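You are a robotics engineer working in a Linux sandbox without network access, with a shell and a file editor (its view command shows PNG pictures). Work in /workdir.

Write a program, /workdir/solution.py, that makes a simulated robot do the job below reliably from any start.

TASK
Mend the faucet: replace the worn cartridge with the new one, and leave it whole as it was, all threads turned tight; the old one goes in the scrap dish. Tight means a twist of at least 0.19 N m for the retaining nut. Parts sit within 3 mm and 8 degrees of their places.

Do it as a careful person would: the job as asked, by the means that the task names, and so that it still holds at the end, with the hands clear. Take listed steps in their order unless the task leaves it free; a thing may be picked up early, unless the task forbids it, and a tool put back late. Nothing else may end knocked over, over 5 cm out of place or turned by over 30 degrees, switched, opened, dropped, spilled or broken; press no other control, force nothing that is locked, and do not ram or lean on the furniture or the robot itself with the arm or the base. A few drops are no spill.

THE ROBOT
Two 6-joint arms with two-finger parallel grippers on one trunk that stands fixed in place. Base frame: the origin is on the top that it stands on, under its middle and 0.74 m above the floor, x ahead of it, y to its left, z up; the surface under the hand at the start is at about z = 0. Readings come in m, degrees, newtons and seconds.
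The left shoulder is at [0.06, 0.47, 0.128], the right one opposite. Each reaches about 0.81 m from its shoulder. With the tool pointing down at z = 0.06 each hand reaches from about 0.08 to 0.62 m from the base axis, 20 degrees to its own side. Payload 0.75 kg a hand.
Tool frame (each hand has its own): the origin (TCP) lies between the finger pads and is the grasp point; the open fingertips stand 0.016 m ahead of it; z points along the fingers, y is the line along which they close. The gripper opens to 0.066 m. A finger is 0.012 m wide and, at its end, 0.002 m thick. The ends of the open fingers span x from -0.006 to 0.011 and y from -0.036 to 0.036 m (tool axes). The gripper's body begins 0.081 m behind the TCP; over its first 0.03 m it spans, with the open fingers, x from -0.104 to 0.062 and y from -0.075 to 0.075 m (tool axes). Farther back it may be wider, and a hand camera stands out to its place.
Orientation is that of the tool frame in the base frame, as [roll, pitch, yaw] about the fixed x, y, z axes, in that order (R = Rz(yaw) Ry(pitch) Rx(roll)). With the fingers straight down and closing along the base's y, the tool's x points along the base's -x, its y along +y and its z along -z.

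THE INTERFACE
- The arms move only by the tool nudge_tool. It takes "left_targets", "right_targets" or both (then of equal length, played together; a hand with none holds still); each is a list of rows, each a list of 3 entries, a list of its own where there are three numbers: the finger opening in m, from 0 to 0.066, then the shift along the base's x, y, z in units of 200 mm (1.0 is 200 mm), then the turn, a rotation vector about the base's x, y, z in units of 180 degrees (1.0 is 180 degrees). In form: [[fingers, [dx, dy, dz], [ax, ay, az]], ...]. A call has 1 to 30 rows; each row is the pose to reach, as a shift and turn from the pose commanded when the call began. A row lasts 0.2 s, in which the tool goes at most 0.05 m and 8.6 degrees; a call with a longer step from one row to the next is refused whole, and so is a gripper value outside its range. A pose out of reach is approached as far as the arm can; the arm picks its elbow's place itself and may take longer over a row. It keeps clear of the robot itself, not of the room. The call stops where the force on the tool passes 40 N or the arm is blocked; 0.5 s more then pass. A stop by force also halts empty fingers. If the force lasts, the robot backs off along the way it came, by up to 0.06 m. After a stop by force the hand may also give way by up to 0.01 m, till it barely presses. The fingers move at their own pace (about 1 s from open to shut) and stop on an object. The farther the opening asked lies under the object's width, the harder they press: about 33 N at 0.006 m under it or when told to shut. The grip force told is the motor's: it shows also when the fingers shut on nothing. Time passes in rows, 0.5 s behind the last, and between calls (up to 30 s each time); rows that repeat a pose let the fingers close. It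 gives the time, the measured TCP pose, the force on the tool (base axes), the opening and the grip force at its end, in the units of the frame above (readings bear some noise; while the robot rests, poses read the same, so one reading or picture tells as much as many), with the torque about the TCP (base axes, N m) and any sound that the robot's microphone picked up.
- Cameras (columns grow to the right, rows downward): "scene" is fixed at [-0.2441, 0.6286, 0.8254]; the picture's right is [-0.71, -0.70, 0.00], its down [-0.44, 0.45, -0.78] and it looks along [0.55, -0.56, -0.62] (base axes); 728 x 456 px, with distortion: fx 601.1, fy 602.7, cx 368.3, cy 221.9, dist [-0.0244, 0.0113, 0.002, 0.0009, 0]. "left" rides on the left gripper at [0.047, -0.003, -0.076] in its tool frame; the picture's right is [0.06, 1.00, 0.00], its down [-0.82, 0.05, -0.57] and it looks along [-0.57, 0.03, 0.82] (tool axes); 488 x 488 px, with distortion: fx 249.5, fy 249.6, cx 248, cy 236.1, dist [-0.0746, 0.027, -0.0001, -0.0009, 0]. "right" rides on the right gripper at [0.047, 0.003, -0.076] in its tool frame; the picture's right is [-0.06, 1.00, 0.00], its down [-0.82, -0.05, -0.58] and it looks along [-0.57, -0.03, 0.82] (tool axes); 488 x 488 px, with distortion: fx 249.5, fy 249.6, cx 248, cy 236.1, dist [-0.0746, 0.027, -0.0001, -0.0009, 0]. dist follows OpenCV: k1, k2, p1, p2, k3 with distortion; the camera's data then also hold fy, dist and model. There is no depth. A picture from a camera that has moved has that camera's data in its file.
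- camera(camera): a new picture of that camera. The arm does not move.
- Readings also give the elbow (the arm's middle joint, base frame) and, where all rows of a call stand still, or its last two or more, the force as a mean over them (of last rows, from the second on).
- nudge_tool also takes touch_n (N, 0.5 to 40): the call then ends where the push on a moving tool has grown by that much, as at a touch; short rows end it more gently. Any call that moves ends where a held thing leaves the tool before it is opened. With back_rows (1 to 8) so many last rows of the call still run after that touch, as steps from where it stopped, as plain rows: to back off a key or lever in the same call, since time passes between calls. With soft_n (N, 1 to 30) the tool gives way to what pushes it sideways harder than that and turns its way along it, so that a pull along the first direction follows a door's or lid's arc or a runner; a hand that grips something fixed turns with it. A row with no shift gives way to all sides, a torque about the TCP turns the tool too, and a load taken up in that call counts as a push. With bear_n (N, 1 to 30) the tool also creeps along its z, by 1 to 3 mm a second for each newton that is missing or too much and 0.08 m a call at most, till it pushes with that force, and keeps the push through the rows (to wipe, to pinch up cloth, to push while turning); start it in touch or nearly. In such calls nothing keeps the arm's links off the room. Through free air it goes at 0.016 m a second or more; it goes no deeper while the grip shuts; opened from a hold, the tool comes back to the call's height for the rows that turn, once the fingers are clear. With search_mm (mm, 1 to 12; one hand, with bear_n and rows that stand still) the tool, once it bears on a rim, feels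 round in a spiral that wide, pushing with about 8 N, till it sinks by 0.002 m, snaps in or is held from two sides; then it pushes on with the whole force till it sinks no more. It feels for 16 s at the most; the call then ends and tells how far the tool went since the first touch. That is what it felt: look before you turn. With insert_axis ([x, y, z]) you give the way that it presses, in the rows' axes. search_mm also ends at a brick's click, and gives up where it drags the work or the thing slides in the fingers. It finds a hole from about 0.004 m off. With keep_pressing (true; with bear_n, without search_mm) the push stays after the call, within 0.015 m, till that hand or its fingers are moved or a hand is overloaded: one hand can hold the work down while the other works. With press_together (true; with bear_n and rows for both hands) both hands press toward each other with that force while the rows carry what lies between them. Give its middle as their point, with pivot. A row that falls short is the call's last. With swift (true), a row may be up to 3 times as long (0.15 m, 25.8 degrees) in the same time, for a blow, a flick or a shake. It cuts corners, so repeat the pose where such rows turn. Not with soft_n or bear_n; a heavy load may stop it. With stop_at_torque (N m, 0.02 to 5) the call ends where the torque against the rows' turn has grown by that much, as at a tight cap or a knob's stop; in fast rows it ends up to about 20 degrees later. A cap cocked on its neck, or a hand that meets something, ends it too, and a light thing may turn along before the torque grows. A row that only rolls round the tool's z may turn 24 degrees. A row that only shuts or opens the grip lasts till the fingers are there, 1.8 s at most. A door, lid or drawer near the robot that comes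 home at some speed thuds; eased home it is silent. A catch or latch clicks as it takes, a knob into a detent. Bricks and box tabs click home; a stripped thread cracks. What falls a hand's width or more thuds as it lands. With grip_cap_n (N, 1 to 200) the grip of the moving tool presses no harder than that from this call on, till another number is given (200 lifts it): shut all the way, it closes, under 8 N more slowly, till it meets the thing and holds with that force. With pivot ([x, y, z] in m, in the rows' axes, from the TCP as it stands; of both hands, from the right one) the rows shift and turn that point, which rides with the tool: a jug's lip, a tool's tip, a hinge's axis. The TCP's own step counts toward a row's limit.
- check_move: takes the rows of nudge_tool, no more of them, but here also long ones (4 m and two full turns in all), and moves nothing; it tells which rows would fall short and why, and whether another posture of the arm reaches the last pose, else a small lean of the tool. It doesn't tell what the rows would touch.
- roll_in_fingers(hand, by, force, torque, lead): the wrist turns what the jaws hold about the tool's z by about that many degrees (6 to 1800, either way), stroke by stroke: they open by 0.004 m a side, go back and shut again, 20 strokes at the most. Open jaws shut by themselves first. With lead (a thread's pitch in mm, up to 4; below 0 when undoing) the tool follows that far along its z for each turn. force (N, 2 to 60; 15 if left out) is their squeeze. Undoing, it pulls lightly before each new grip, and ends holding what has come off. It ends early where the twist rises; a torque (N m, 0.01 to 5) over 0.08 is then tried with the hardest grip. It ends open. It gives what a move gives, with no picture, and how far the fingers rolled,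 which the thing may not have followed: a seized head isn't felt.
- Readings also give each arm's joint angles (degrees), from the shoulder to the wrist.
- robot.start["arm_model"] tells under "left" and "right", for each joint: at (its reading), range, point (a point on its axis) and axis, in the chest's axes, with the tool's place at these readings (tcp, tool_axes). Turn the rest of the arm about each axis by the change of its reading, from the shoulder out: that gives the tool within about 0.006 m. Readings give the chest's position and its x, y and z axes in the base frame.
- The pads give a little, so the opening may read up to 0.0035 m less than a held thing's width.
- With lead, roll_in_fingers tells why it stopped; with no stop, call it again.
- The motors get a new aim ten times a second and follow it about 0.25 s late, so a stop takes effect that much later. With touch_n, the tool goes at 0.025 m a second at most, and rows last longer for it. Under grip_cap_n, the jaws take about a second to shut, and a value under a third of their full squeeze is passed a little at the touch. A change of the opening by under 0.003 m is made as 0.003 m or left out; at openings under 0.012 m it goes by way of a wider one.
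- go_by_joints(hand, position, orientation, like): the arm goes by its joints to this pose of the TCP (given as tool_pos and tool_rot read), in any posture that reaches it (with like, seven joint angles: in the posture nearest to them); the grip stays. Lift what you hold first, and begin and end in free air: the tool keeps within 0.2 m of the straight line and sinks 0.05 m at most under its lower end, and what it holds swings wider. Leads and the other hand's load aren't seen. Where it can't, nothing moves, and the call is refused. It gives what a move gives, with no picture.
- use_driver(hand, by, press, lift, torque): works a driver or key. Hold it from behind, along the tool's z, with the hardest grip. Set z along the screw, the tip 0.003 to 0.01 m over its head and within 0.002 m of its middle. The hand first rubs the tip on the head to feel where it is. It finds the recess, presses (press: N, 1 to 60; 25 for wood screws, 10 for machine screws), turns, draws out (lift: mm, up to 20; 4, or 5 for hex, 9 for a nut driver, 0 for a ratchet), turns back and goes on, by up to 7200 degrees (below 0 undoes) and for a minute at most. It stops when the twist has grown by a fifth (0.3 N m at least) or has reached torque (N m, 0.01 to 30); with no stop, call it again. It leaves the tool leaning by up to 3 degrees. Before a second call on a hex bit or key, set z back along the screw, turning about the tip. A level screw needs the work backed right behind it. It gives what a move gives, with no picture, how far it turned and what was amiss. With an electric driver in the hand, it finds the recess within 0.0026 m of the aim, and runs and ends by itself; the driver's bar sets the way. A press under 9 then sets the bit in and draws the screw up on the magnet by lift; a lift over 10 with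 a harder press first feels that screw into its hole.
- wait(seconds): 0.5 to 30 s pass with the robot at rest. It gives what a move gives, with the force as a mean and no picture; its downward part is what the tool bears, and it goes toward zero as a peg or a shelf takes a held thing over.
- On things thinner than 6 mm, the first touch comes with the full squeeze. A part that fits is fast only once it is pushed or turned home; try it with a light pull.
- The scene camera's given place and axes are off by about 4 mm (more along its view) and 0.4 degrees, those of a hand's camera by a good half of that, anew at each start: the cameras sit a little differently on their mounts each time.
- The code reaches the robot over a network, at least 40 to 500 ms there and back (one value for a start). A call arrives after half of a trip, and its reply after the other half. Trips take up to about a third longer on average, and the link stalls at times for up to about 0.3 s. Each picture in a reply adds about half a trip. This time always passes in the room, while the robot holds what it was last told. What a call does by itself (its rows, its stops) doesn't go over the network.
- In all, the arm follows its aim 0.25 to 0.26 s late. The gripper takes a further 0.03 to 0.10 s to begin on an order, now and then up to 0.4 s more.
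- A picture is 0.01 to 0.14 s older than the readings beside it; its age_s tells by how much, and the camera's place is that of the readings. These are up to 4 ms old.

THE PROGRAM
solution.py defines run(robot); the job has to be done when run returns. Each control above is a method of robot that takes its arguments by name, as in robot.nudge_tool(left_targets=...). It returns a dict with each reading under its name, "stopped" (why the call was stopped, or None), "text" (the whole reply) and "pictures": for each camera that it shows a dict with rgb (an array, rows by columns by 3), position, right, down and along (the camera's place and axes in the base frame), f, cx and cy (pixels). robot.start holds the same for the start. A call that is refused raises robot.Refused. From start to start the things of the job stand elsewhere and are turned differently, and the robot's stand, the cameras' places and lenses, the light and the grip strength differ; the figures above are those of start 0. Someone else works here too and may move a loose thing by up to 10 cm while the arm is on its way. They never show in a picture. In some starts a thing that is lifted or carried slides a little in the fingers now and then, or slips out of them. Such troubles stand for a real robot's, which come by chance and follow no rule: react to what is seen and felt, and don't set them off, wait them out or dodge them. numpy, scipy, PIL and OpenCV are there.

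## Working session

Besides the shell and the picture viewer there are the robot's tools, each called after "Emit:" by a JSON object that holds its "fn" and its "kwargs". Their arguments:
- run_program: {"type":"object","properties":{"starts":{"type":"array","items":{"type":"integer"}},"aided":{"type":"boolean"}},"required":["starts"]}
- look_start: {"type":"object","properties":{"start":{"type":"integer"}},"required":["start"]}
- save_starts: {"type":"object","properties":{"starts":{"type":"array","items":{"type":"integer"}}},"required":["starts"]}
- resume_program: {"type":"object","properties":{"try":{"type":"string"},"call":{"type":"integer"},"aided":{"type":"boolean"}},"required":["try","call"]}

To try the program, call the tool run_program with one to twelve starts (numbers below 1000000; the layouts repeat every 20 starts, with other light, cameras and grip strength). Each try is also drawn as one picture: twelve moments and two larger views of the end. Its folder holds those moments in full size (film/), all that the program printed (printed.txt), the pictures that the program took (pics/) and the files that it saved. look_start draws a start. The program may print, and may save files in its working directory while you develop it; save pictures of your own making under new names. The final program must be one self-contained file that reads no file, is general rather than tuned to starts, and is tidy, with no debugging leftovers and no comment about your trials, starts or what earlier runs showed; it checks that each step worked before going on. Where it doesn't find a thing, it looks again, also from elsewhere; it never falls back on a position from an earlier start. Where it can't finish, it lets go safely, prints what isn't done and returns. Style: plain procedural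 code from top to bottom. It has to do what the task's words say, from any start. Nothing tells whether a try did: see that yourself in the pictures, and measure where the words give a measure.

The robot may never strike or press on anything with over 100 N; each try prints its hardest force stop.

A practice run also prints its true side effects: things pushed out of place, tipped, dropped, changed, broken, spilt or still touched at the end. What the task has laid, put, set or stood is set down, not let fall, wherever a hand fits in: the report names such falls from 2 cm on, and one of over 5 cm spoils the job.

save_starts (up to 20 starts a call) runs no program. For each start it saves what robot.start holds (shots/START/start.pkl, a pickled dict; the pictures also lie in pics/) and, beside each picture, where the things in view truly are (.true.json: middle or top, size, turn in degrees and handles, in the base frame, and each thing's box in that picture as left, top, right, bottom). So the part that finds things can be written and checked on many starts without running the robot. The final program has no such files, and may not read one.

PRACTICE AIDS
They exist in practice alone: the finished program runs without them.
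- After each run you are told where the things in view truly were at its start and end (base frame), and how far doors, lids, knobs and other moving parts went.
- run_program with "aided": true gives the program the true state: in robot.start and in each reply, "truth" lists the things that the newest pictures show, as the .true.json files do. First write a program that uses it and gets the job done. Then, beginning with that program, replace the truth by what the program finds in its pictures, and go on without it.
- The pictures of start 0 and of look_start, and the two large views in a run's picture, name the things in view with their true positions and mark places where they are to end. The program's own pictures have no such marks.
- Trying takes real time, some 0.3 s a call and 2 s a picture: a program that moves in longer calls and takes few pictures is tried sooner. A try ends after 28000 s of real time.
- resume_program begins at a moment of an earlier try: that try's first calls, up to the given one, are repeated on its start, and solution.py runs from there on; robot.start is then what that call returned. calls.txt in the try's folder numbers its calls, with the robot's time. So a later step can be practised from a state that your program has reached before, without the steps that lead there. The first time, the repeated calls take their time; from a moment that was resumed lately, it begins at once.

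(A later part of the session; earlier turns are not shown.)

View /workdir/v/card0.png

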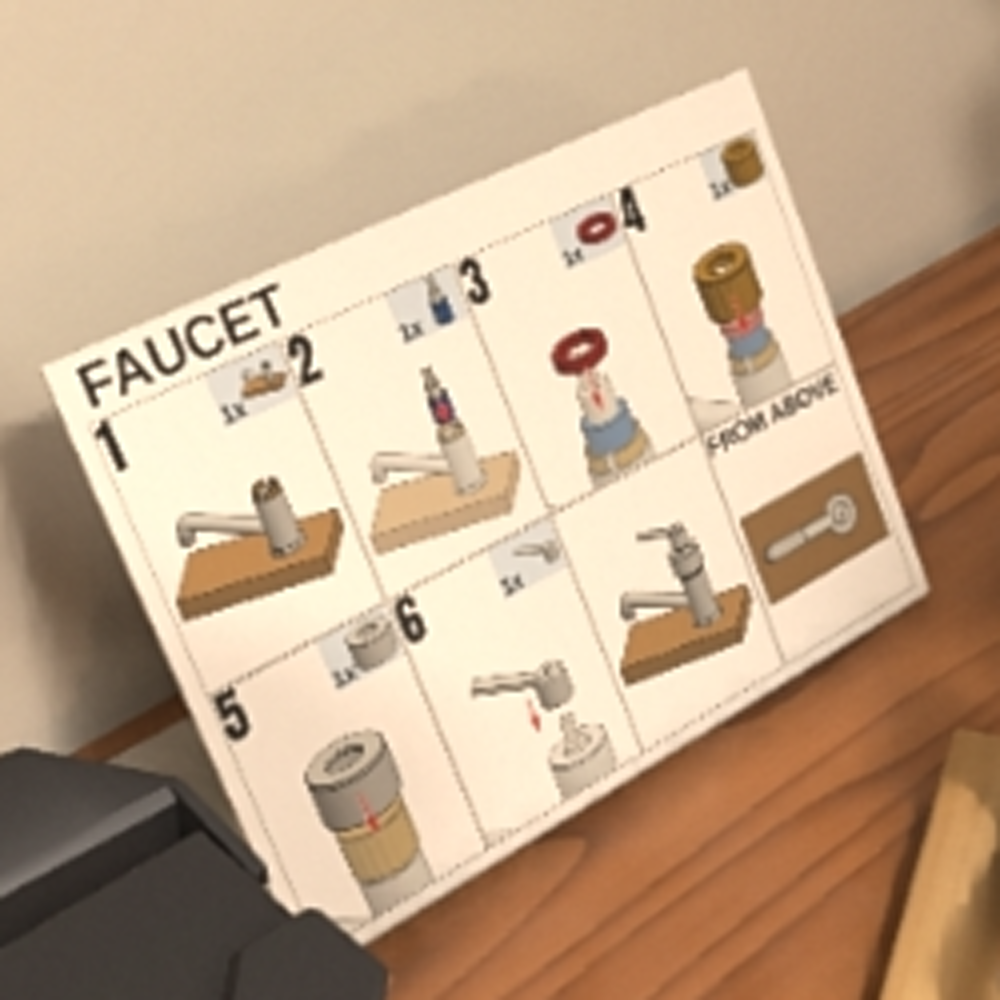

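View /workdir/v/scenes0.png

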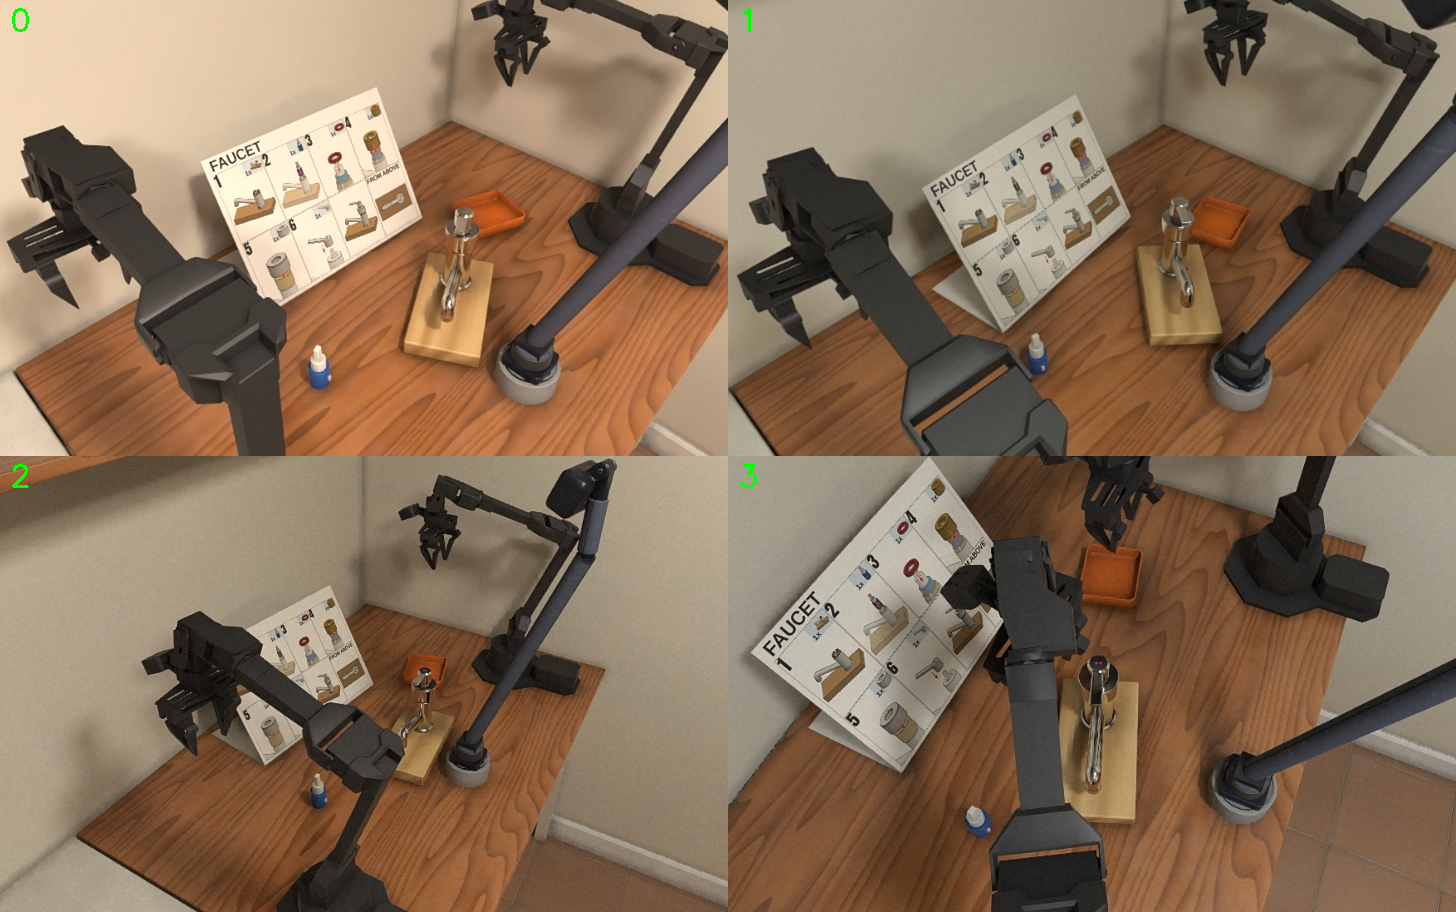

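View /workdir/v/scenes4.png

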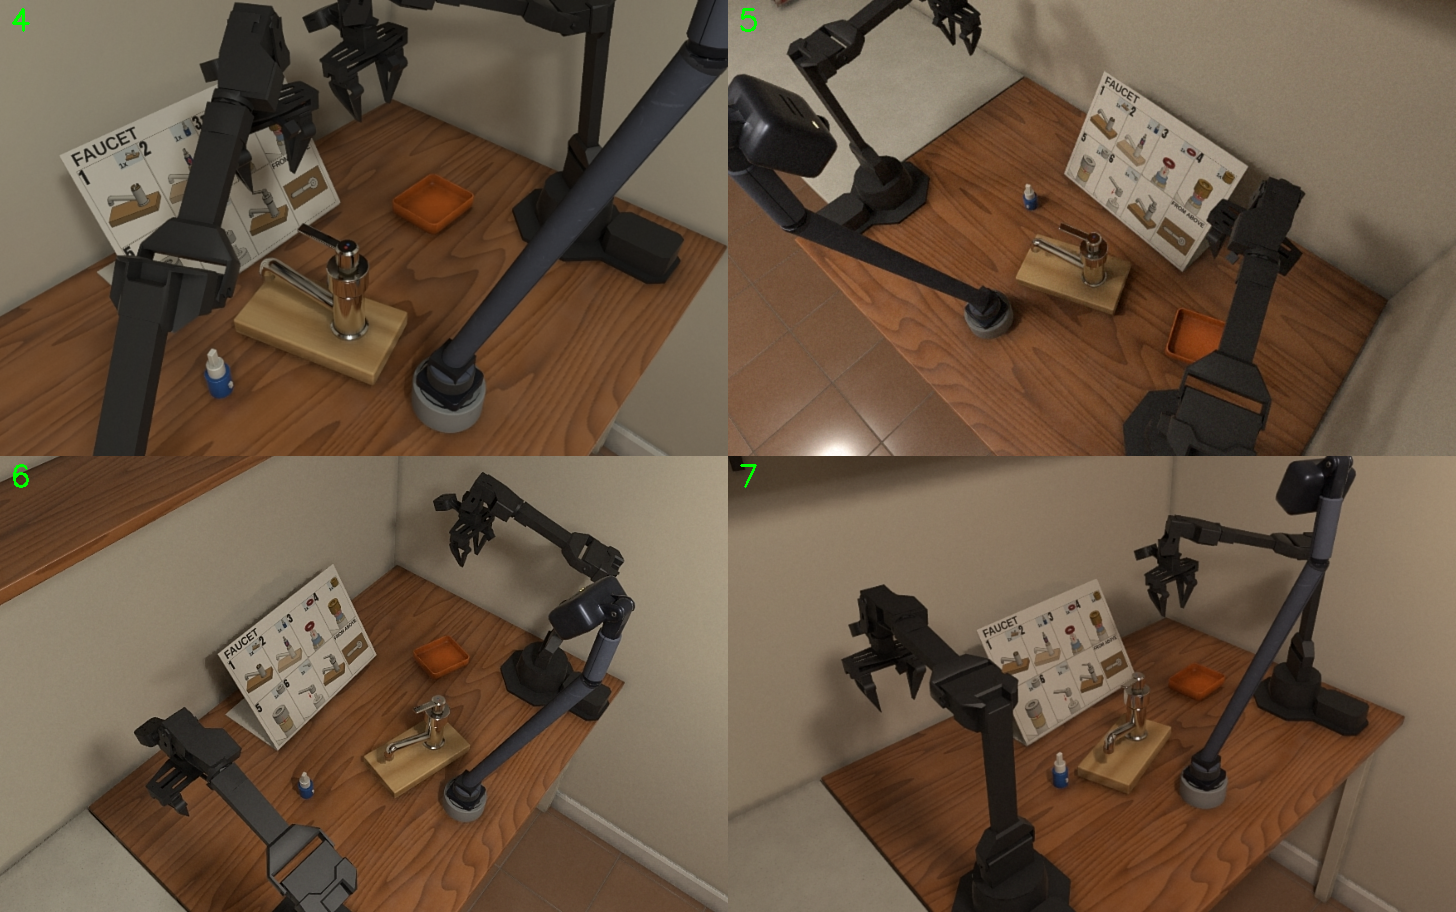

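View /workdir/v/scenes8.png

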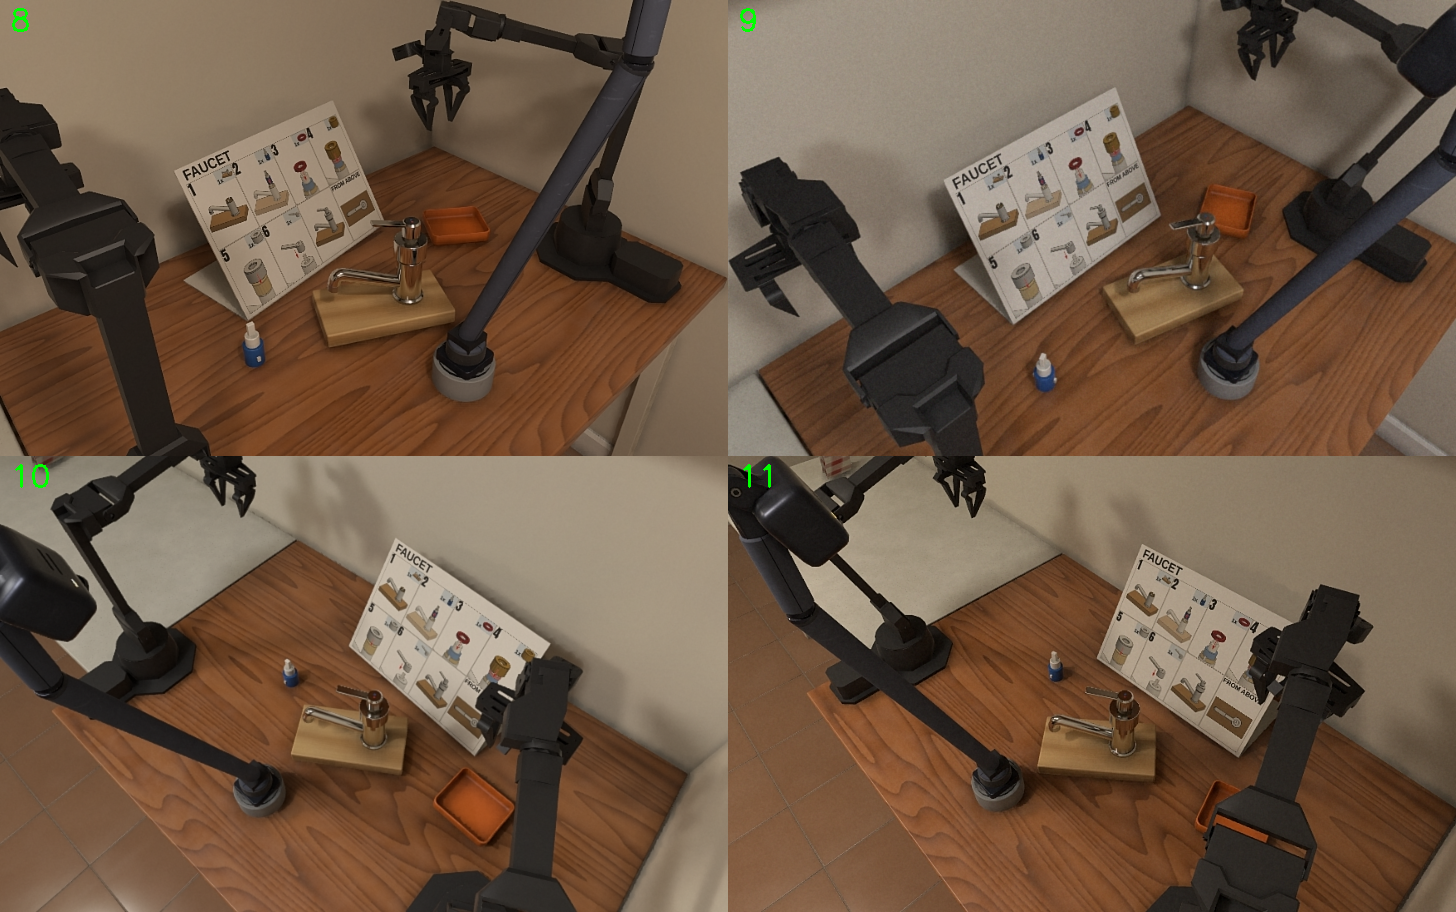

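View /workdir/v/scenes12.png

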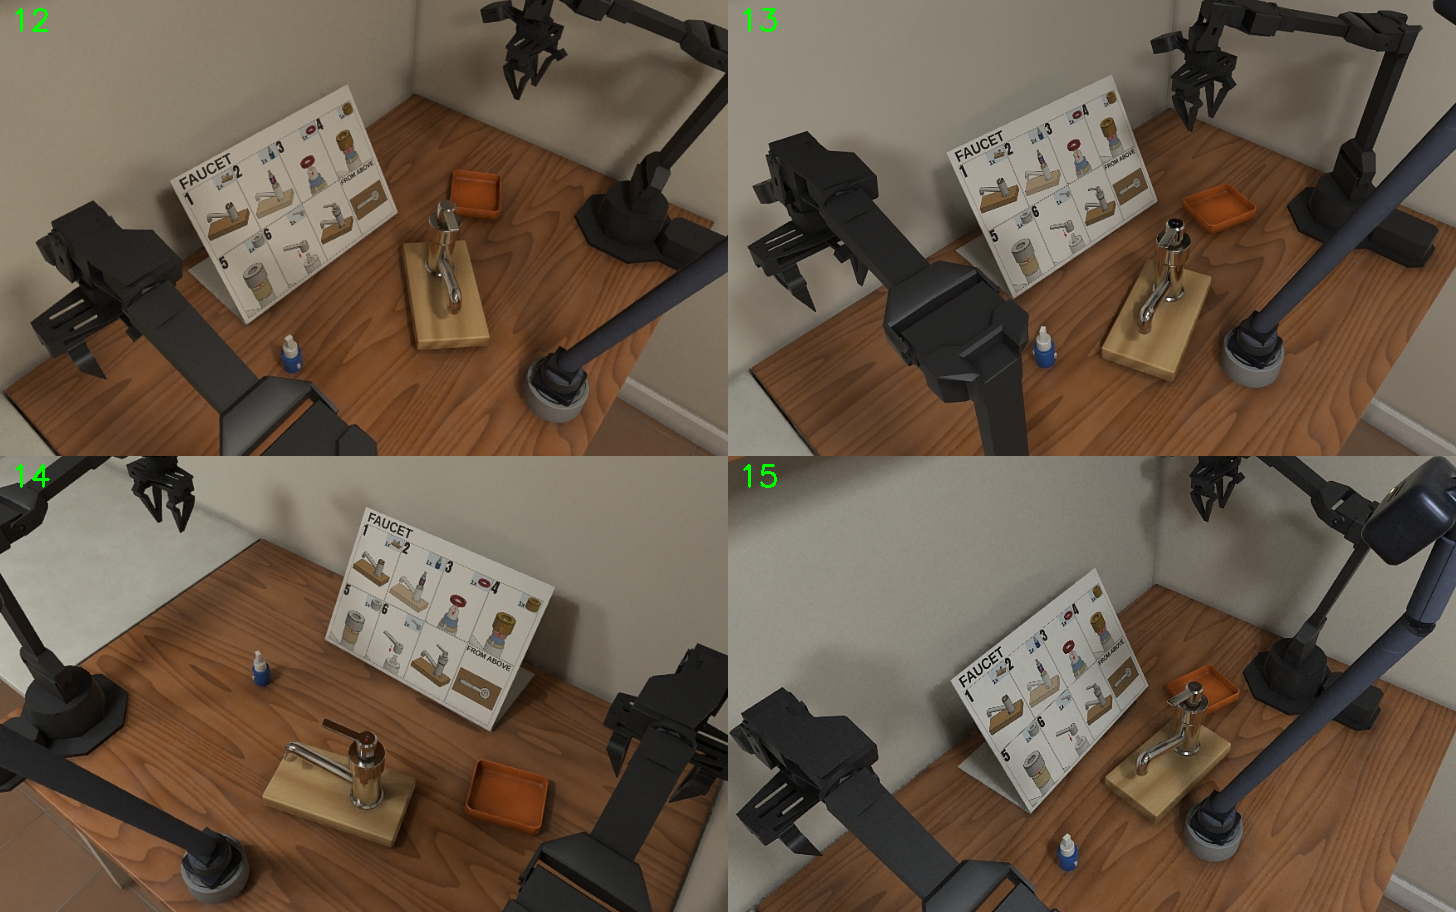

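View /workdir/v/scenes16.png

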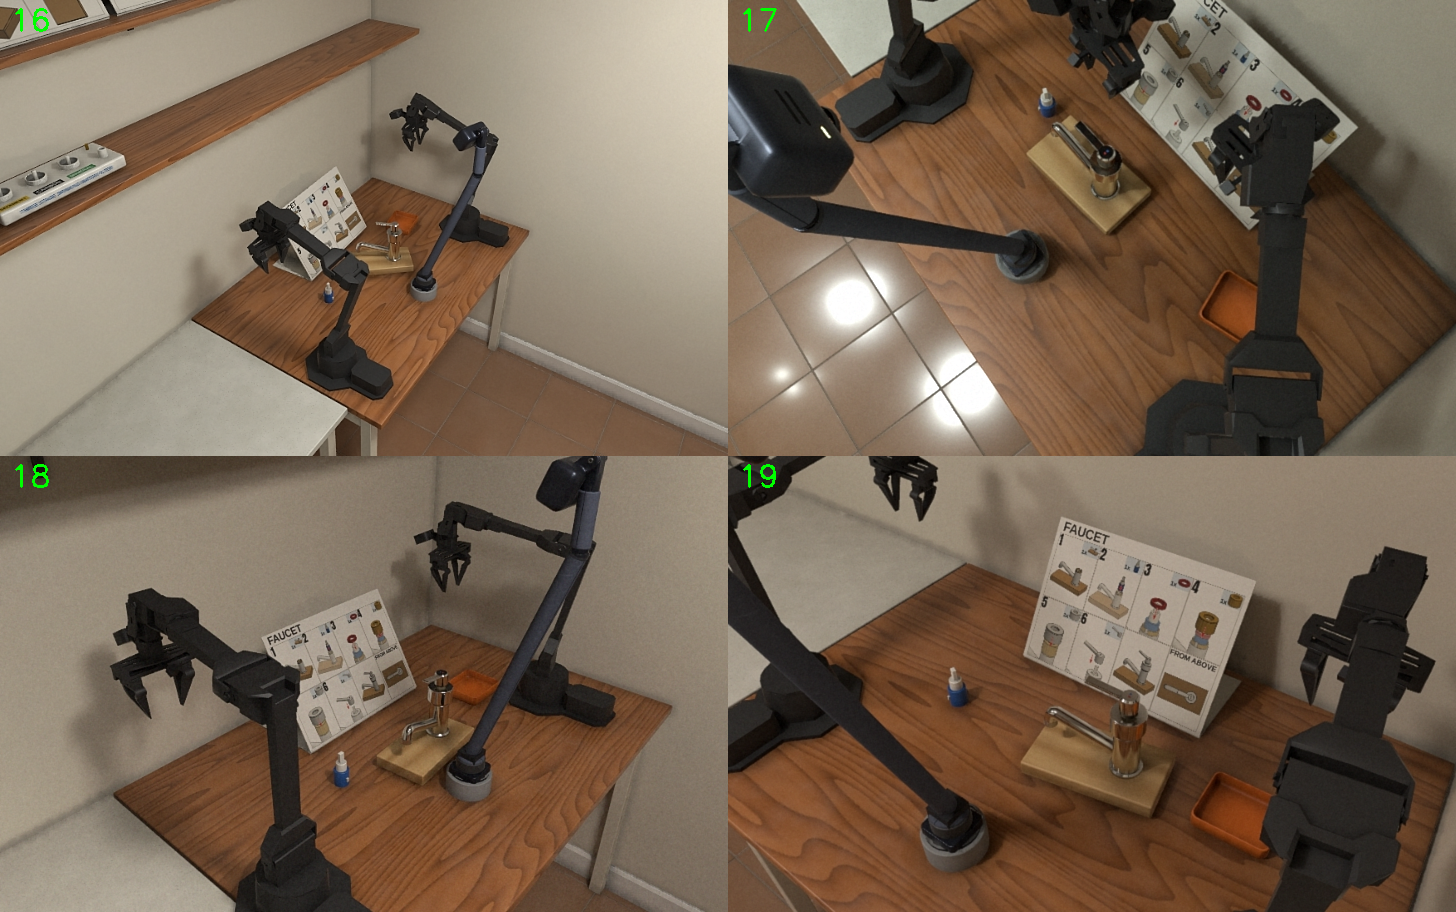

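```bash
cd /workdir; cat > solution.py <<'EOF'
import numpy as np, os, sys
from scipy.spatial.transform import Rotation as Rot
def rot(r,h): return Rot.from_euler('xyz', r[h+'_tool_rot'], degrees=True)
def pos(r,h): return np.array(r[h+'_tool_pos'])
def down(yaw=0,pitch=0): return Rot.from_euler('z',yaw,degrees=True)*Rot.from_euler('y',-pitch,degrees=True)*Rot.from_euler('xyz',[180,0,180],degrees=True)
def run(robot):
    print(os.getcwd(), os.listdir('.'), os.path.exists('/workdir/shots'), sys.version, os.cpu_count())
    print([a for a in dir(robot) if not a.startswith('__')])
    S={'r':robot.start}
    print(robot.start['truth'])
    def move(h,p,R,w=0.066,**k):
        r=S['r']; d=np.array(p)-pos(r,h); a=(R*rot(r,h).inv()).as_rotvec(degrees=True)
        n=int(max(1,np.ceil(np.linalg.norm(d)/0.03),np.ceil(np.linalg.norm(a)/7)))
        rows=[[w,list(d*(i+1)/n/0.2),list(a*(i+1)/n/180)] for i in range(n)]
        r=robot.nudge_tool(**{h+'_targets':rows},**k); S['r']=r
        print('move',h,p,'->',r[h+'_tool_pos'],r[h+'_tool_rot'],r[h+'_ft_force'],r['stopped'],list(r['pictures']) if 'pictures' in r else None, r['clock'])
        return r
    def pic(c):
        r=robot.camera(camera=c); print('pic',c,list(r.keys()),r.get('truth')); return r
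    r=move('right',[0.25,-0.25,0.32],down(0,0)); print(r['text'])
    move('right',[0.33,-0.12,0.30],down(0,15)); r=pic('right'); print(r['text'])
    move('right',[0.36,-0.12,0.20],down(0,15)); pic('right')
    move('right',[0.36,0.03,0.25],down(0,15)); pic('right')
    move('right',[0.33,-0.078,0.30],down(0,0))
    move('right',[0.207,-0.078,0.28],down(0,0)); pic('right')
    move('right',[0.207,-0.078,0.24],down(0,0)); pic('right'); pic('scene')
    move('right',[0.207,-0.078,0.28],down(90,0)); pic('right')
    move('right',[0.207,-0.16,0.22],down(90,10)); pic('right')
    move('right',[0.207,-0.16,0.15],down(90,20)); pic('right')
    move('left',[0.241,0.24,0.2],down(0,0)); pic('left')
    move('left',[0.241,0.24,0.11],down(0,0)); pic('left')
    move('left',[0.19,0.24,0.11],down(0,0)); pic('left')
    move('left',[0.19,0.24,0.06],down(0,0)); pic('left')
    move('left',[0.19,0.30,0.12],down(-45,0)); pic('left')
    move('left',[0.241,0.29,0.07],down(-90,0)); pic('left'); pic('scene')
EOF
```

```text
(no output)
```

Emit:
{"fn": "run_program", "kwargs": {"starts": [0], "aided": true}}

```text
start 0: the program ran to its end; ended at 45 s after 32 calls; force stops 0; side effects: none; picture: runs/002_start0/film.png
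truly, at the start (base frame, m): faucet body middle [0.183, -0.034, 0.065], turned -61.0 degrees; new cartridge middle [0.241, 0.24, 0.042], turned -70.0 degrees; chrome shroud middle [0.207, -0.078, 0.143], turned -61.0 degrees; faucet handle middle [0.193, -0.053, 0.189], turned -61.0 degrees; scrap dish top [0.297, -0.31, 0.004], turned -111.0 degrees; scrap dish middle [0.297, -0.31, 0.014], turned -111.0 degrees
truly, at the end (base frame, m): faucet body middle [0.183, -0.034, 0.065], turned -61.0 degrees; new cartridge middle [0.241, 0.24, 0.042], turned -70.0 degrees; chrome shroud middle [0.207, -0.078, 0.143], turned -61.0 degrees; retaining nut middle [0.207, -0.078, 0.14], turned -61.0 degrees; faucet handle middle [0.193, -0.053, 0.189], turned -61.0 degrees; worn cartridge middle [0.207, -0.078, 0.147], turned -61.0 degrees; scrap dish top [0.297, -0.31, 0.004], turned -111.0 degrees; scrap dish middle [0.297, -0.31, 0.014], turned -111.0 degrees; faucet leaflet middle [0.505, -0.005, 0.133], turned -93.0 degrees
 'size': [0.24, 0.13, 0.129], 'yaw': -61.0, 'tilt': 0, 'foot_top_z': [0.0, 0.129]}, {'name': 'new cartridge', 'centre': [0.241, 0.24, 0.042], 'size': [0.035, 0.042, 0.084], 'yaw': -70.0, 'tilt': 0, 'foot_top_z': [0.0, 0.084]}, {'name': 'chrome shroud', 'centre': [0.207, -0.078, 0.143], 'size': [0.059, 0.059, 0.034], 'yaw': -61.0, 'tilt': 0, 'foot_top_z': [0.126, 0.16]}, {'name': 'retaining nut', 'centre': [0.207, -0.078, 0.14], 'size': [0.051, 0.051, 0.033], 'yaw': -61.0, 'tilt': 0, 'foot_top_z': [0.123, 0.156]}, {'name': 'faucet handle', 'centre': [0.193, -0.053, 0.189], 'size': [0.09, 0.032, 0.039], 'yaw': -61.0, 'tilt': 0, 'foot_top_z': [0.169, 0.208]}, {'name': 'worn cartridge', 'centre': [0.207, -0.078, 0.147], 'size': [0.035, 0.042, 0.084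], 'yaw': -61.0, 'tilt': 0, 'foot_top_z': [0.105, 0.189]}, {'name': 'scrap dish', 'top': [0.297, -0.31, 0.004], 'size': [0.124, 0.104], 'yaw': -111.0}, {'name': 'scrap dish', 'centre': [0.297, -0.31, 0.014], 'size': [0.13, 0.11, 0.028], 'yaw': -111.0, 'tilt': 0, 'foot_top_z': [0.0, 0.028]}, {'name': 'faucet leaflet', 'centre': [0.505, -0.005, 0.133], 'size': [0.42, 0.193, 0.265], 'yaw': -93.0, 'tilt': 0, 'foot_top_z': [0.0, 0.265]}]
pic scene ['stopped', 'text', 'taken', 'truth', 'pictures'] [{'name': 'faucet body', 'centre': [0.183, -0.034, 0.065], 'size': [0.24, 0.13, 0.129], 'yaw': -61.0, 'tilt': 0, 'foot_top_z': [0.0, 0.129]}, {'name': 'new cartridge', 'centre': [0.241, 0.24, 0.042], 'size': [0.035, 0.042, 0.084], 'yaw': -70.0, 'tilt': 0, 'foot_top_z': [0.0, 0.084]}, {'name': 'chrome shroud', 'centre': [0.207, -0.078, 0.143], 'size': [0.059, 0.059, 0.034], 'yaw': -61.0, 'tilt': 0, 'foot_top_z': [0.126, 0.16]}, {'name': 'retaining nut', 'centre': [0.207, -0.078, 0.14], 'size': [0.051, 0.051, 0.033], 'yaw': -61.0, 'tilt': 0, 'foot_top_z': [0.123, 0.156]}, {'name': 'faucet handle', 'centre': [0.193, -0.053, 0.189], 'size': [0.09, 0.032, 0.039], 'yaw': -61.0, 'tilt': 0, 'foot_top_z': [0.169, 0.208]}, {'name': 'worn cartridge', 'centre': [0.207, -0.078, 0.147], 'size': [0.035, 0.042, 0.084], 'yaw': -61.0, 'tilt': 0, 'foot_top_z': [0.105, 0.189]}, {'name': 'scrap dish', 'top': [0.297, -0.31, 0.004], 'size': [0.124, 0.104], 'yaw': -111.0}, {'name': 'scrap dish', 'centre': [0.297, -0.31, 0.014], 'size': [0.13, 0.11, 0.028], 'yaw': -111.0, 'tilt': 0, 'foot_top_z': [0.0, 0.028]}, {'name': 'faucet leaflet', 'centre': [0.505, -0.005, 0.133], 'size': [0.42, 0.193, 0.265], 'yaw': -93.0, 'tilt': 0, 'foot_top_z': [0.0, 0.265]}]
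```

```bash
cd /workdir/runs/002_start0; ls . pics film; cut -c1-400 printed.txt; cat calls.txt | cut -c1-200 | head -8
```

```text
.:
calls.txt
film
film.png
pics
printed.txt
solution.py

film:
00_0s.png
01_5s.png
02_10s.png
03_17s.png
04_18s.png
05_24s.png
06_24s.png
07_30s.png
08_35s.png
09_41s.png
10_44s.png
11_45s.png

pics:
000_left.json
000_left.png
000_right.json
000_right.png
000_scene.json
000_scene.png
003_right.json
003_right.png
006_right.json
006_right.png
008_right.json
008_right.png
012_right.json
012_right.png
015_right.json
015_right.png
016_scene.json
016_scene.png
018_right.json
018_right.png
021_right.json
021_right.png
023_right.json
023_right.png
026_left.json
026_left.png
028_left.json
028_left.png
030_left.json
030_left.png
033_left.json
033_left.png
035_left.json
035_left.png
038_left.json
038_left.png
039_scene.json
039_scene.png
/workdir/runs/002_start0 ['.link', 'solution.py', 'printed.txt', 'pics'] True 3.13.15 (main, Aug  5 2026, 12:25:43) [GCC 15.3.0] 2
['Refused', '_answer', '_n', 'start']
[{'name': 'faucet body', 'centre': [0.183, -0.034, 0.065], 'size': [0.24, 0.13, 0.129], 'yaw': -61.0, 'tilt': 0, 'foot_top_z': [0.0, 0.129]}, {'name': 'new cartridge', 'centre': [0.241, 0.24, 0.042], 'size': [0.035, 0.042, 0.084], 'yaw': -70.0, 'tilt': 0, 'foot_top_z': [0.0, 0.084]}, {'name': 'chrome shroud', 'centre': [0.207, -0.078, 0.143], 'size': [0.059, 0.059, 0.034], 'yaw': -61.0, 'tilt': 0,
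move right [0.25, -0.25, 0.32] -> [0.2499, -0.2522, 0.3194] [-179.4, 0.0, -179.7] [-3.7, -5.4, -7.0] None [] 2.4
clock: 2.4
left_tool_pos: [0.3958, 0.4687, 0.278]
left_tool_rot: [179.8, -1.1, 179.9]
left_ft_force: [-0.9, 0.4, -1.9]
left_moment: [0.02, -0.1, 0.04]
left_width: 0.066
left_grip_force: 0.0
left_joint angles: [0.3, -3.0, 0.0, 84.0, -0.2, 100.2, 0.2]
left_elbow: [0.1038, 0.47, 0.4309]
right_tool_pos: [0.2499, -0.2522, 0.3194]
right_tool_rot: [-179.4, 0.0, -179.7]
right_ft_force: [-3.7, -5.4, -7.0]
right_moment: [0.07, 0.0, 0.11]
right_width: 0.066
right_grip_force: 0.2
right_joint angles: [49.2, -10.7, 0.0, 84.2, -0.4, 107.0, 48.7]
right_elbow: [0.062, -0.4679, 0.4341]
right joints allow a turn about the tool's z of: [120.0, -220.0]
chest position: [0.0, -0.0002, 0.1279]
chest axes: [[1.0, 0.0, 0.0], [0.0, 1.0, 0.0], [0.0, 0.0, 1.0]]
move right [0.33, -0.12, 0.3] -> [0.3288, -0.1207, 0.2967] [-179.3, 14.8, -179.9] [-4.8, -10.0, -7.1] None [] 4.5
pic right ['stopped', 'text', 'taken', 'truth', 'pictures'] [{'name': 'faucet body', 'centre': [0.183, -0.034, 0.065], 'size': [0.24, 0.13, 0.129], 'yaw': -61.0, 'tilt': 0, 'foot_top_z': [0.0, 0.129]}, {'name': 'new cartridge', 'centre': [0.241, 0.24, 0.042], 'size': [0.035, 0.042, 0.084], 'yaw': -70.0, 'tilt': 0, 'foot_top_z': [0.0, 0.084]}, {'name': 'chrome shroud', 'centre': [0.207, -0.078, 0.1
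taken
move right [0.36, -0.12, 0.2] -> [0.359, -0.1159, 0.2058] [179.4, 15.7, -179.9] [-0.4, 0.4, 3.0] None [] 7.3
pic right ['stopped', 'text', 'taken', 'truth', 'pictures'] [{'name': 'faucet body', 'centre': [0.183, -0.034, 0.065], 'size': [0.24, 0.13, 0.129], 'yaw': -61.0, 'tilt': 0, 'foot_top_z': [0.0, 0.129]}, {'name': 'new cartridge', 'centre': [0.241, 0.24, 0.042], 'size': [0.035, 0.042, 0.084], 'yaw': -70.0, 'tilt': 0, 'foot_top_z': [0.0, 0.084]}, {'name': 'chrome shroud', 'centre': [0.207, -0.078, 0.1
move right [0.36, 0.03, 0.25] -> [0.363, -0.0081, 0.2317] [-180.0, 14.6, 179.5] [-5.1, -10.8, -3.4] None [] 10.0
pic right ['stopped', 'text', 'taken', 'truth', 'pictures'] [{'name': 'faucet body', 'centre': [0.183, -0.034, 0.065], 'size': [0.24, 0.13, 0.129], 'yaw': -61.0, 'tilt': 0, 'foot_top_z': [0.0, 0.129]}, {'name': 'new cartridge', 'centre': [0.241, 0.24, 0.042], 'size': [0.035, 0.042, 0.084], 'yaw': -70.0, 'tilt': 0, 'foot_top_z': [0.0, 0.084]}, {'name': 'chrome shroud', 'centre': [0.207, -0.078, 0.1
move right [0.33, -0.078, 0.3] -> [0.3301, -0.0717, 0.2932] [-179.3, 0.1, -179.8] [2.2, 3.5, -1.5] None [] 12.5
move right [0.207, -0.078, 0.28] -> [0.2088, -0.0785, 0.2859] [-179.9, 0.2, 179.9] [5.9, 13.1, 6.2] None [] 14.5
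pic right ['stopped', 'text', 'taken', 'truth', 'pictures'] [{'name': 'faucet body', 'centre': [0.183, -0.034, 0.065], 'size': [0.24, 0.13, 0.129], 'yaw': -61.0, 'tilt': 0, 'foot_top_z': [0.0, 0.129]}, {'name': 'new cartridge', 'centre': [0.241, 0.24, 0.042], 'size': [0.035, 0.042, 0.084], 'yaw': -70.0, 'tilt': 0, 'foot_top_z': [0.0, 0.084]}, {'name': 'chrome shroud', 'centre': [0.207, -0.078, 0.1
move right [0.207, -0.078, 0.24] -> [0.2071, -0.0799, 0.2394] [-179.8, 0.2, 179.6] [4.5, 10.3, 4.8] None [] 16.7
pic right ['stopped', 'text', 'taken', 'truth', 'pictures'] [{'name': 'faucet body', 'centre': [0.183, -0.034, 0.065], 'size': [0.24, 0.13, 0.129], 'yaw': -61.0, 'tilt': 0, 'foot_top_z': [0.0, 0.129]}, {'name': 'new cartridge', 'centre': [0.241, 0.24, 0.042], 'size': [0.035, 0.042, 0.084], 'yaw': -70.0, 'tilt': 0, 'foot_top_z': [0.0, 0.084]}, {'name': 'chrome shroud', 'centre': [0.207, -0.078, 0.1
pic scene ['stopped', 'text', 'taken', 'truth', 'pictures'] [{'name': 'faucet body', 'centre': [0.183, -0.034, 0.065], 'size': [0.24, 0.13, 0.129], 'yaw': -61.0, 'tilt': 0, 'foot_top_z': [0.0, 0.129]}, {'name': 'new cartridge', 'centre': [0.241, 0.24, 0.042], 'size': [0.035, 0.042, 0.084], 'yaw': -70.0, 'tilt': 0, 'foot_top_z': [0.0, 0.084]}, {'name': 'chrome shroud', 'centre': [0.207, -0.078, 0.1
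move right [0.207, -0.078, 0.28] -> [0.2014, -0.0802, 0.2829] [177.5, -0.5, -89.9] [-4.2, -10.0, -7.0] None [] 21.7
pic right ['stopped', 'text', 'taken', 'truth', 'pictures'] [{'name': 'faucet body', 'centre': [0.183, -0.034, 0.065], 'size': [0.24, 0.13, 0.129], 'yaw': -61.0, 'tilt': 0, 'foot_top_z': [0.0, 0.129]}, {'name': 'new cartridge', 'centre': [0.241, 0.24, 0.042], 'size': [0.035, 0.042, 0.084], 'yaw': -70.0, 'tilt': 0, 'foot_top_z': [0.0, 0.084]}, {'name': 'chrome shroud', 'centre': [0.207, -0.078, 0.1
move right [0.207, -0.16, 0.22] -> [0.2083, -0.1587, 0.2219] [-180.0, 9.6, -89.7] [3.1, 7.4, 2.5] None [] 24.2
pic right ['stopped', 'text', 'taken', 'truth', 'pictures'] [{'name': 'faucet body', 'centre': [0.183, -0.034, 0.065], 'size': [0.24, 0.13, 0.129], 'yaw': -61.0, 'tilt': 0, 'foot_top_z': [0.0, 0.129]}, {'name': 'new cartridge', 'centre': [0.241, 0.24, 0.042], 'size': [0.035, 0.042, 0.084], 'yaw': -70.0, 'tilt': 0, 'foot_top_z': [0.0, 0.084]}, {'name': 'chrome shroud', 'centre': [0.207, -0.078, 0.1
move right [0.207, -0.16, 0.15] -> [0.2064, -0.1626, 0.1503] [179.6, 20.1, -90.3] [2.9, 7.8, 0.9] None [] 26.6
pic right ['stopped', 'text', 'taken', 'truth', 'pictures'] [{'name': 'faucet body', 'centre': [0.183, -0.034, 0.065], 'size': [0.24, 0.13, 0.129], 'yaw': -61.0, 'tilt': 0, 'foot_top_z': [0.0, 0.129]}, {'name': 'new cartridge', 'centre': [0.241, 0.24, 0.042], 'size': [0.035, 0.042, 0.084], 'yaw': -70.0, 'tilt': 0, 'foot_top_z': [0.0, 0.084]}, {'name': 'chrome shroud', 'centre': [0.207, -0.078, 0.1
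move left [0.241, 0.24, 0.2] -> [0.2407, 0.2399, 0.2045] [179.8, 0.6, 179.7] [0.8, -0.7, 4.5] None [] 30.3
pic left ['stopped', 'text', 'taken', 'truth', 'pictures'] [{'name': 'faucet body', 'centre': [0.183, -0.034, 0.065], 'size': [0.24, 0.13, 0.129], 'yaw': -61.0, 'tilt': 0, 'foot_top_z': [0.0, 0.129]}, {'name': 'new cartridge', 'centre': [0.241, 0.24, 0.042], 'size': [0.035, 0.042, 0.084], 'yaw': -70.0, 'tilt': 0, 'foot_top_z': [0.0, 0.084]}, {'name': 'chrome shroud', 'centre': [0.207, -0.078, 0.14
move left [0.241, 0.24, 0.11] -> [0.2397, 0.2397, 0.1113] [179.9, 0.2, -179.7] [0.5, -1.3, 2.6] None [] 32.8
pic left ['stopped', 'text', 'taken', 'truth', 'pictures'] [{'name': 'faucet body', 'centre': [0.183, -0.034, 0.065], 'size': [0.24, 0.13, 0.129], 'yaw': -61.0, 'tilt': 0, 'foot_top_z': [0.0, 0.129]}, {'name': 'new cartridge', 'centre': [0.241, 0.24, 0.042], 'size': [0.035, 0.042, 0.084], 'yaw': -70.0, 'tilt': 0, 'foot_top_z': [0.0, 0.084]}, {'name': 'chrome shroud', 'centre': [0.207, -0.078, 0.14
move left [0.19, 0.24, 0.11] -> [0.1924, 0.2421, 0.1059] [179.3, -0.2, 179.8] [5.3, -5.7, 0.5] None [] 34.9
pic left ['stopped', 'text', 'taken', 'truth', 'pictures'] [{'name': 'faucet body', 'centre': [0.183, -0.034, 0.065], 'size': [0.24, 0.13, 0.129], 'yaw': -61.0, 'tilt': 0, 'foot_top_z': [0.0, 0.129]}, {'name': 'new cartridge', 'centre': [0.241, 0.24, 0.042], 'size': [0.035, 0.042, 0.084], 'yaw': -70.0, 'tilt': 0, 'foot_top_z': [0.0, 0.084]}, {'name': 'chrome shroud', 'centre': [0.207, -0.078, 0.14
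move left [0.19, 0.24, 0.06] -> [0.1901, 0.2395, 0.0646] [-179.6, 0.4, -179.6] [1.9, 0.1, 3.2] None [] 37.0
pic left ['stopped', 'text', 'taken', 'truth', 'pictures'] [{'name': 'faucet body', 'centre': [0.183, -0.034, 0.065], 'size': [0.24, 0.13, 0.129], 'yaw': -61.0, 'tilt': 0, 'foot_top_z': [0.0, 0.129]}, {'name': 'new cartridge', 'centre': [0.241, 0.24, 0.042], 'size': [0.035, 0.042, 0.084], 'yaw': -70.0, 'tilt': 0, 'foot_top_z': [0.0, 0.084]}, {'name': 'chrome shroud', 'centre': [0.207, -0.078, 0.14
move left [0.19, 0.3, 0.12] -> [0.1873, 0.2983, 0.1154] [-179.6, -0.7, 135.2] [1.9, -5.1, -0.1] None [] 40.1
pic left ['stopped', 'text', 'taken', 'truth', 'pictures'] [{'name': 'faucet body', 'centre': [0.183, -0.034, 0.065], 'size': [0.24, 0.13, 0.129], 'yaw': -61.0, 'tilt': 0, 'foot_top_z': [0.0, 0.129]}, {'name': 'new cartridge', 'centre': [0.241, 0.24, 0.042], 'size': [0.035, 0.042, 0.084], 'yaw': -70.0, 'tilt': 0, 'foot_top_z': [0.0, 0.084]}, {'name': 'chrome shroud', 'centre': [0.207, -0.078, 0.14
move left [0.241, 0.29, 0.07] -> [0.2374, 0.2937, 0.0696] [-179.0, -0.1, 89.6] [-5.9, 2.6, 0.3] None [] 43.4
pic left ['stopped', 'text', 'taken', 'truth', 'pictures'] [{'name': 'faucet body', 'centre': [0.183, -0.034, 0.065], 'size': [0.24, 0.13, 0.129], 'yaw': -61.0, 'tilt': 0, 'foot_top_z': [0.0, 0.129]}, {'name': 'new cartridge', 'centre': [0.241, 0.24, 0.042], 'size': [0.035, 0.042, 0.084], 'yaw': -70.0, 'tilt': 0, 'foot_top_z': [0.0, 0.084]}, {'name': 'chrome shroud', 'centre': [0.207, -0.078, 0.14
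pic scene ['stopped', 'text', 'taken', 'truth', 'pictures'] [{'name': 'faucet body', 'centre': [0.183, -0.034, 0.065], 'size': [0.24, 0.13, 0.129], 'yaw': -61.0, 'tilt': 0, 'foot_top_z': [0.0, 0.129]}, {'name': 'new cartridge', 'centre': [0.241, 0.24, 0.042], 'size': [0.035, 0.042, 0.084], 'yaw': -70.0, 'tilt': 0, 'foot_top_z': [0.0, 0.084]}, {'name': 'chrome shroud', 'centre': [0.207, -0.078, 0.1
1 2.4 s nudge_tool
2 4.5 s nudge_tool
3 5.1 s camera
4 7.3 s nudge_tool
5 7.7 s camera
6 10.0 s nudge_tool
7 10.5 s camera
8 12.5 s nudge_tool
```

```bash
cd /workdir; mkdir -p dev; cat > dev/mont.py <<'EOF'
import sys, cv2, numpy as np, glob, os
# usage: mont.py out cols scale files...
out, cols, sc = sys.argv[1], int(sys.argv[2]), float(sys.argv[3])
ims=[]
for f in sys.argv[4:]:
    im=cv2.imread(f)
    im=cv2.resize(im,None,fx=sc,fy=sc,interpolation=cv2.INTER_CUBIC if sc>1 else cv2.INTER_AREA)
    cv2.putText(im,f.split('/')[-3][:12]+' '+os.path.basename(f)[:-4] if f.count('/')>1 else f,(5,16),0,0.5,(0,255,0),1)
    ims.append(im)
H=max(i.shape[0] for i in ims); W=max(i.shape[1] for i in ims)
ims=[cv2.copyMakeBorder(i,0,H-i.shape[0],0,W-i.shape[1],0) for i in ims]
while len(ims)%cols: ims.append(np.zeros_like(ims[0]))
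cv2.imwrite(out,np.vstack([np.hstack(ims[k:k+cols]) for k in range(0,len(ims),cols)]))
EOF
P=runs/002_start0/pics
python3 dev/mont.py v/a.png 3 1 $P/0{03,06,08,12,15,18}_right.png
python3 dev/mont.py v/b.png 4 0.9 $P/0{21,23}_right.png $P/0{26,28,30,33,35,38}_left.png
```

```text
(no output)
```

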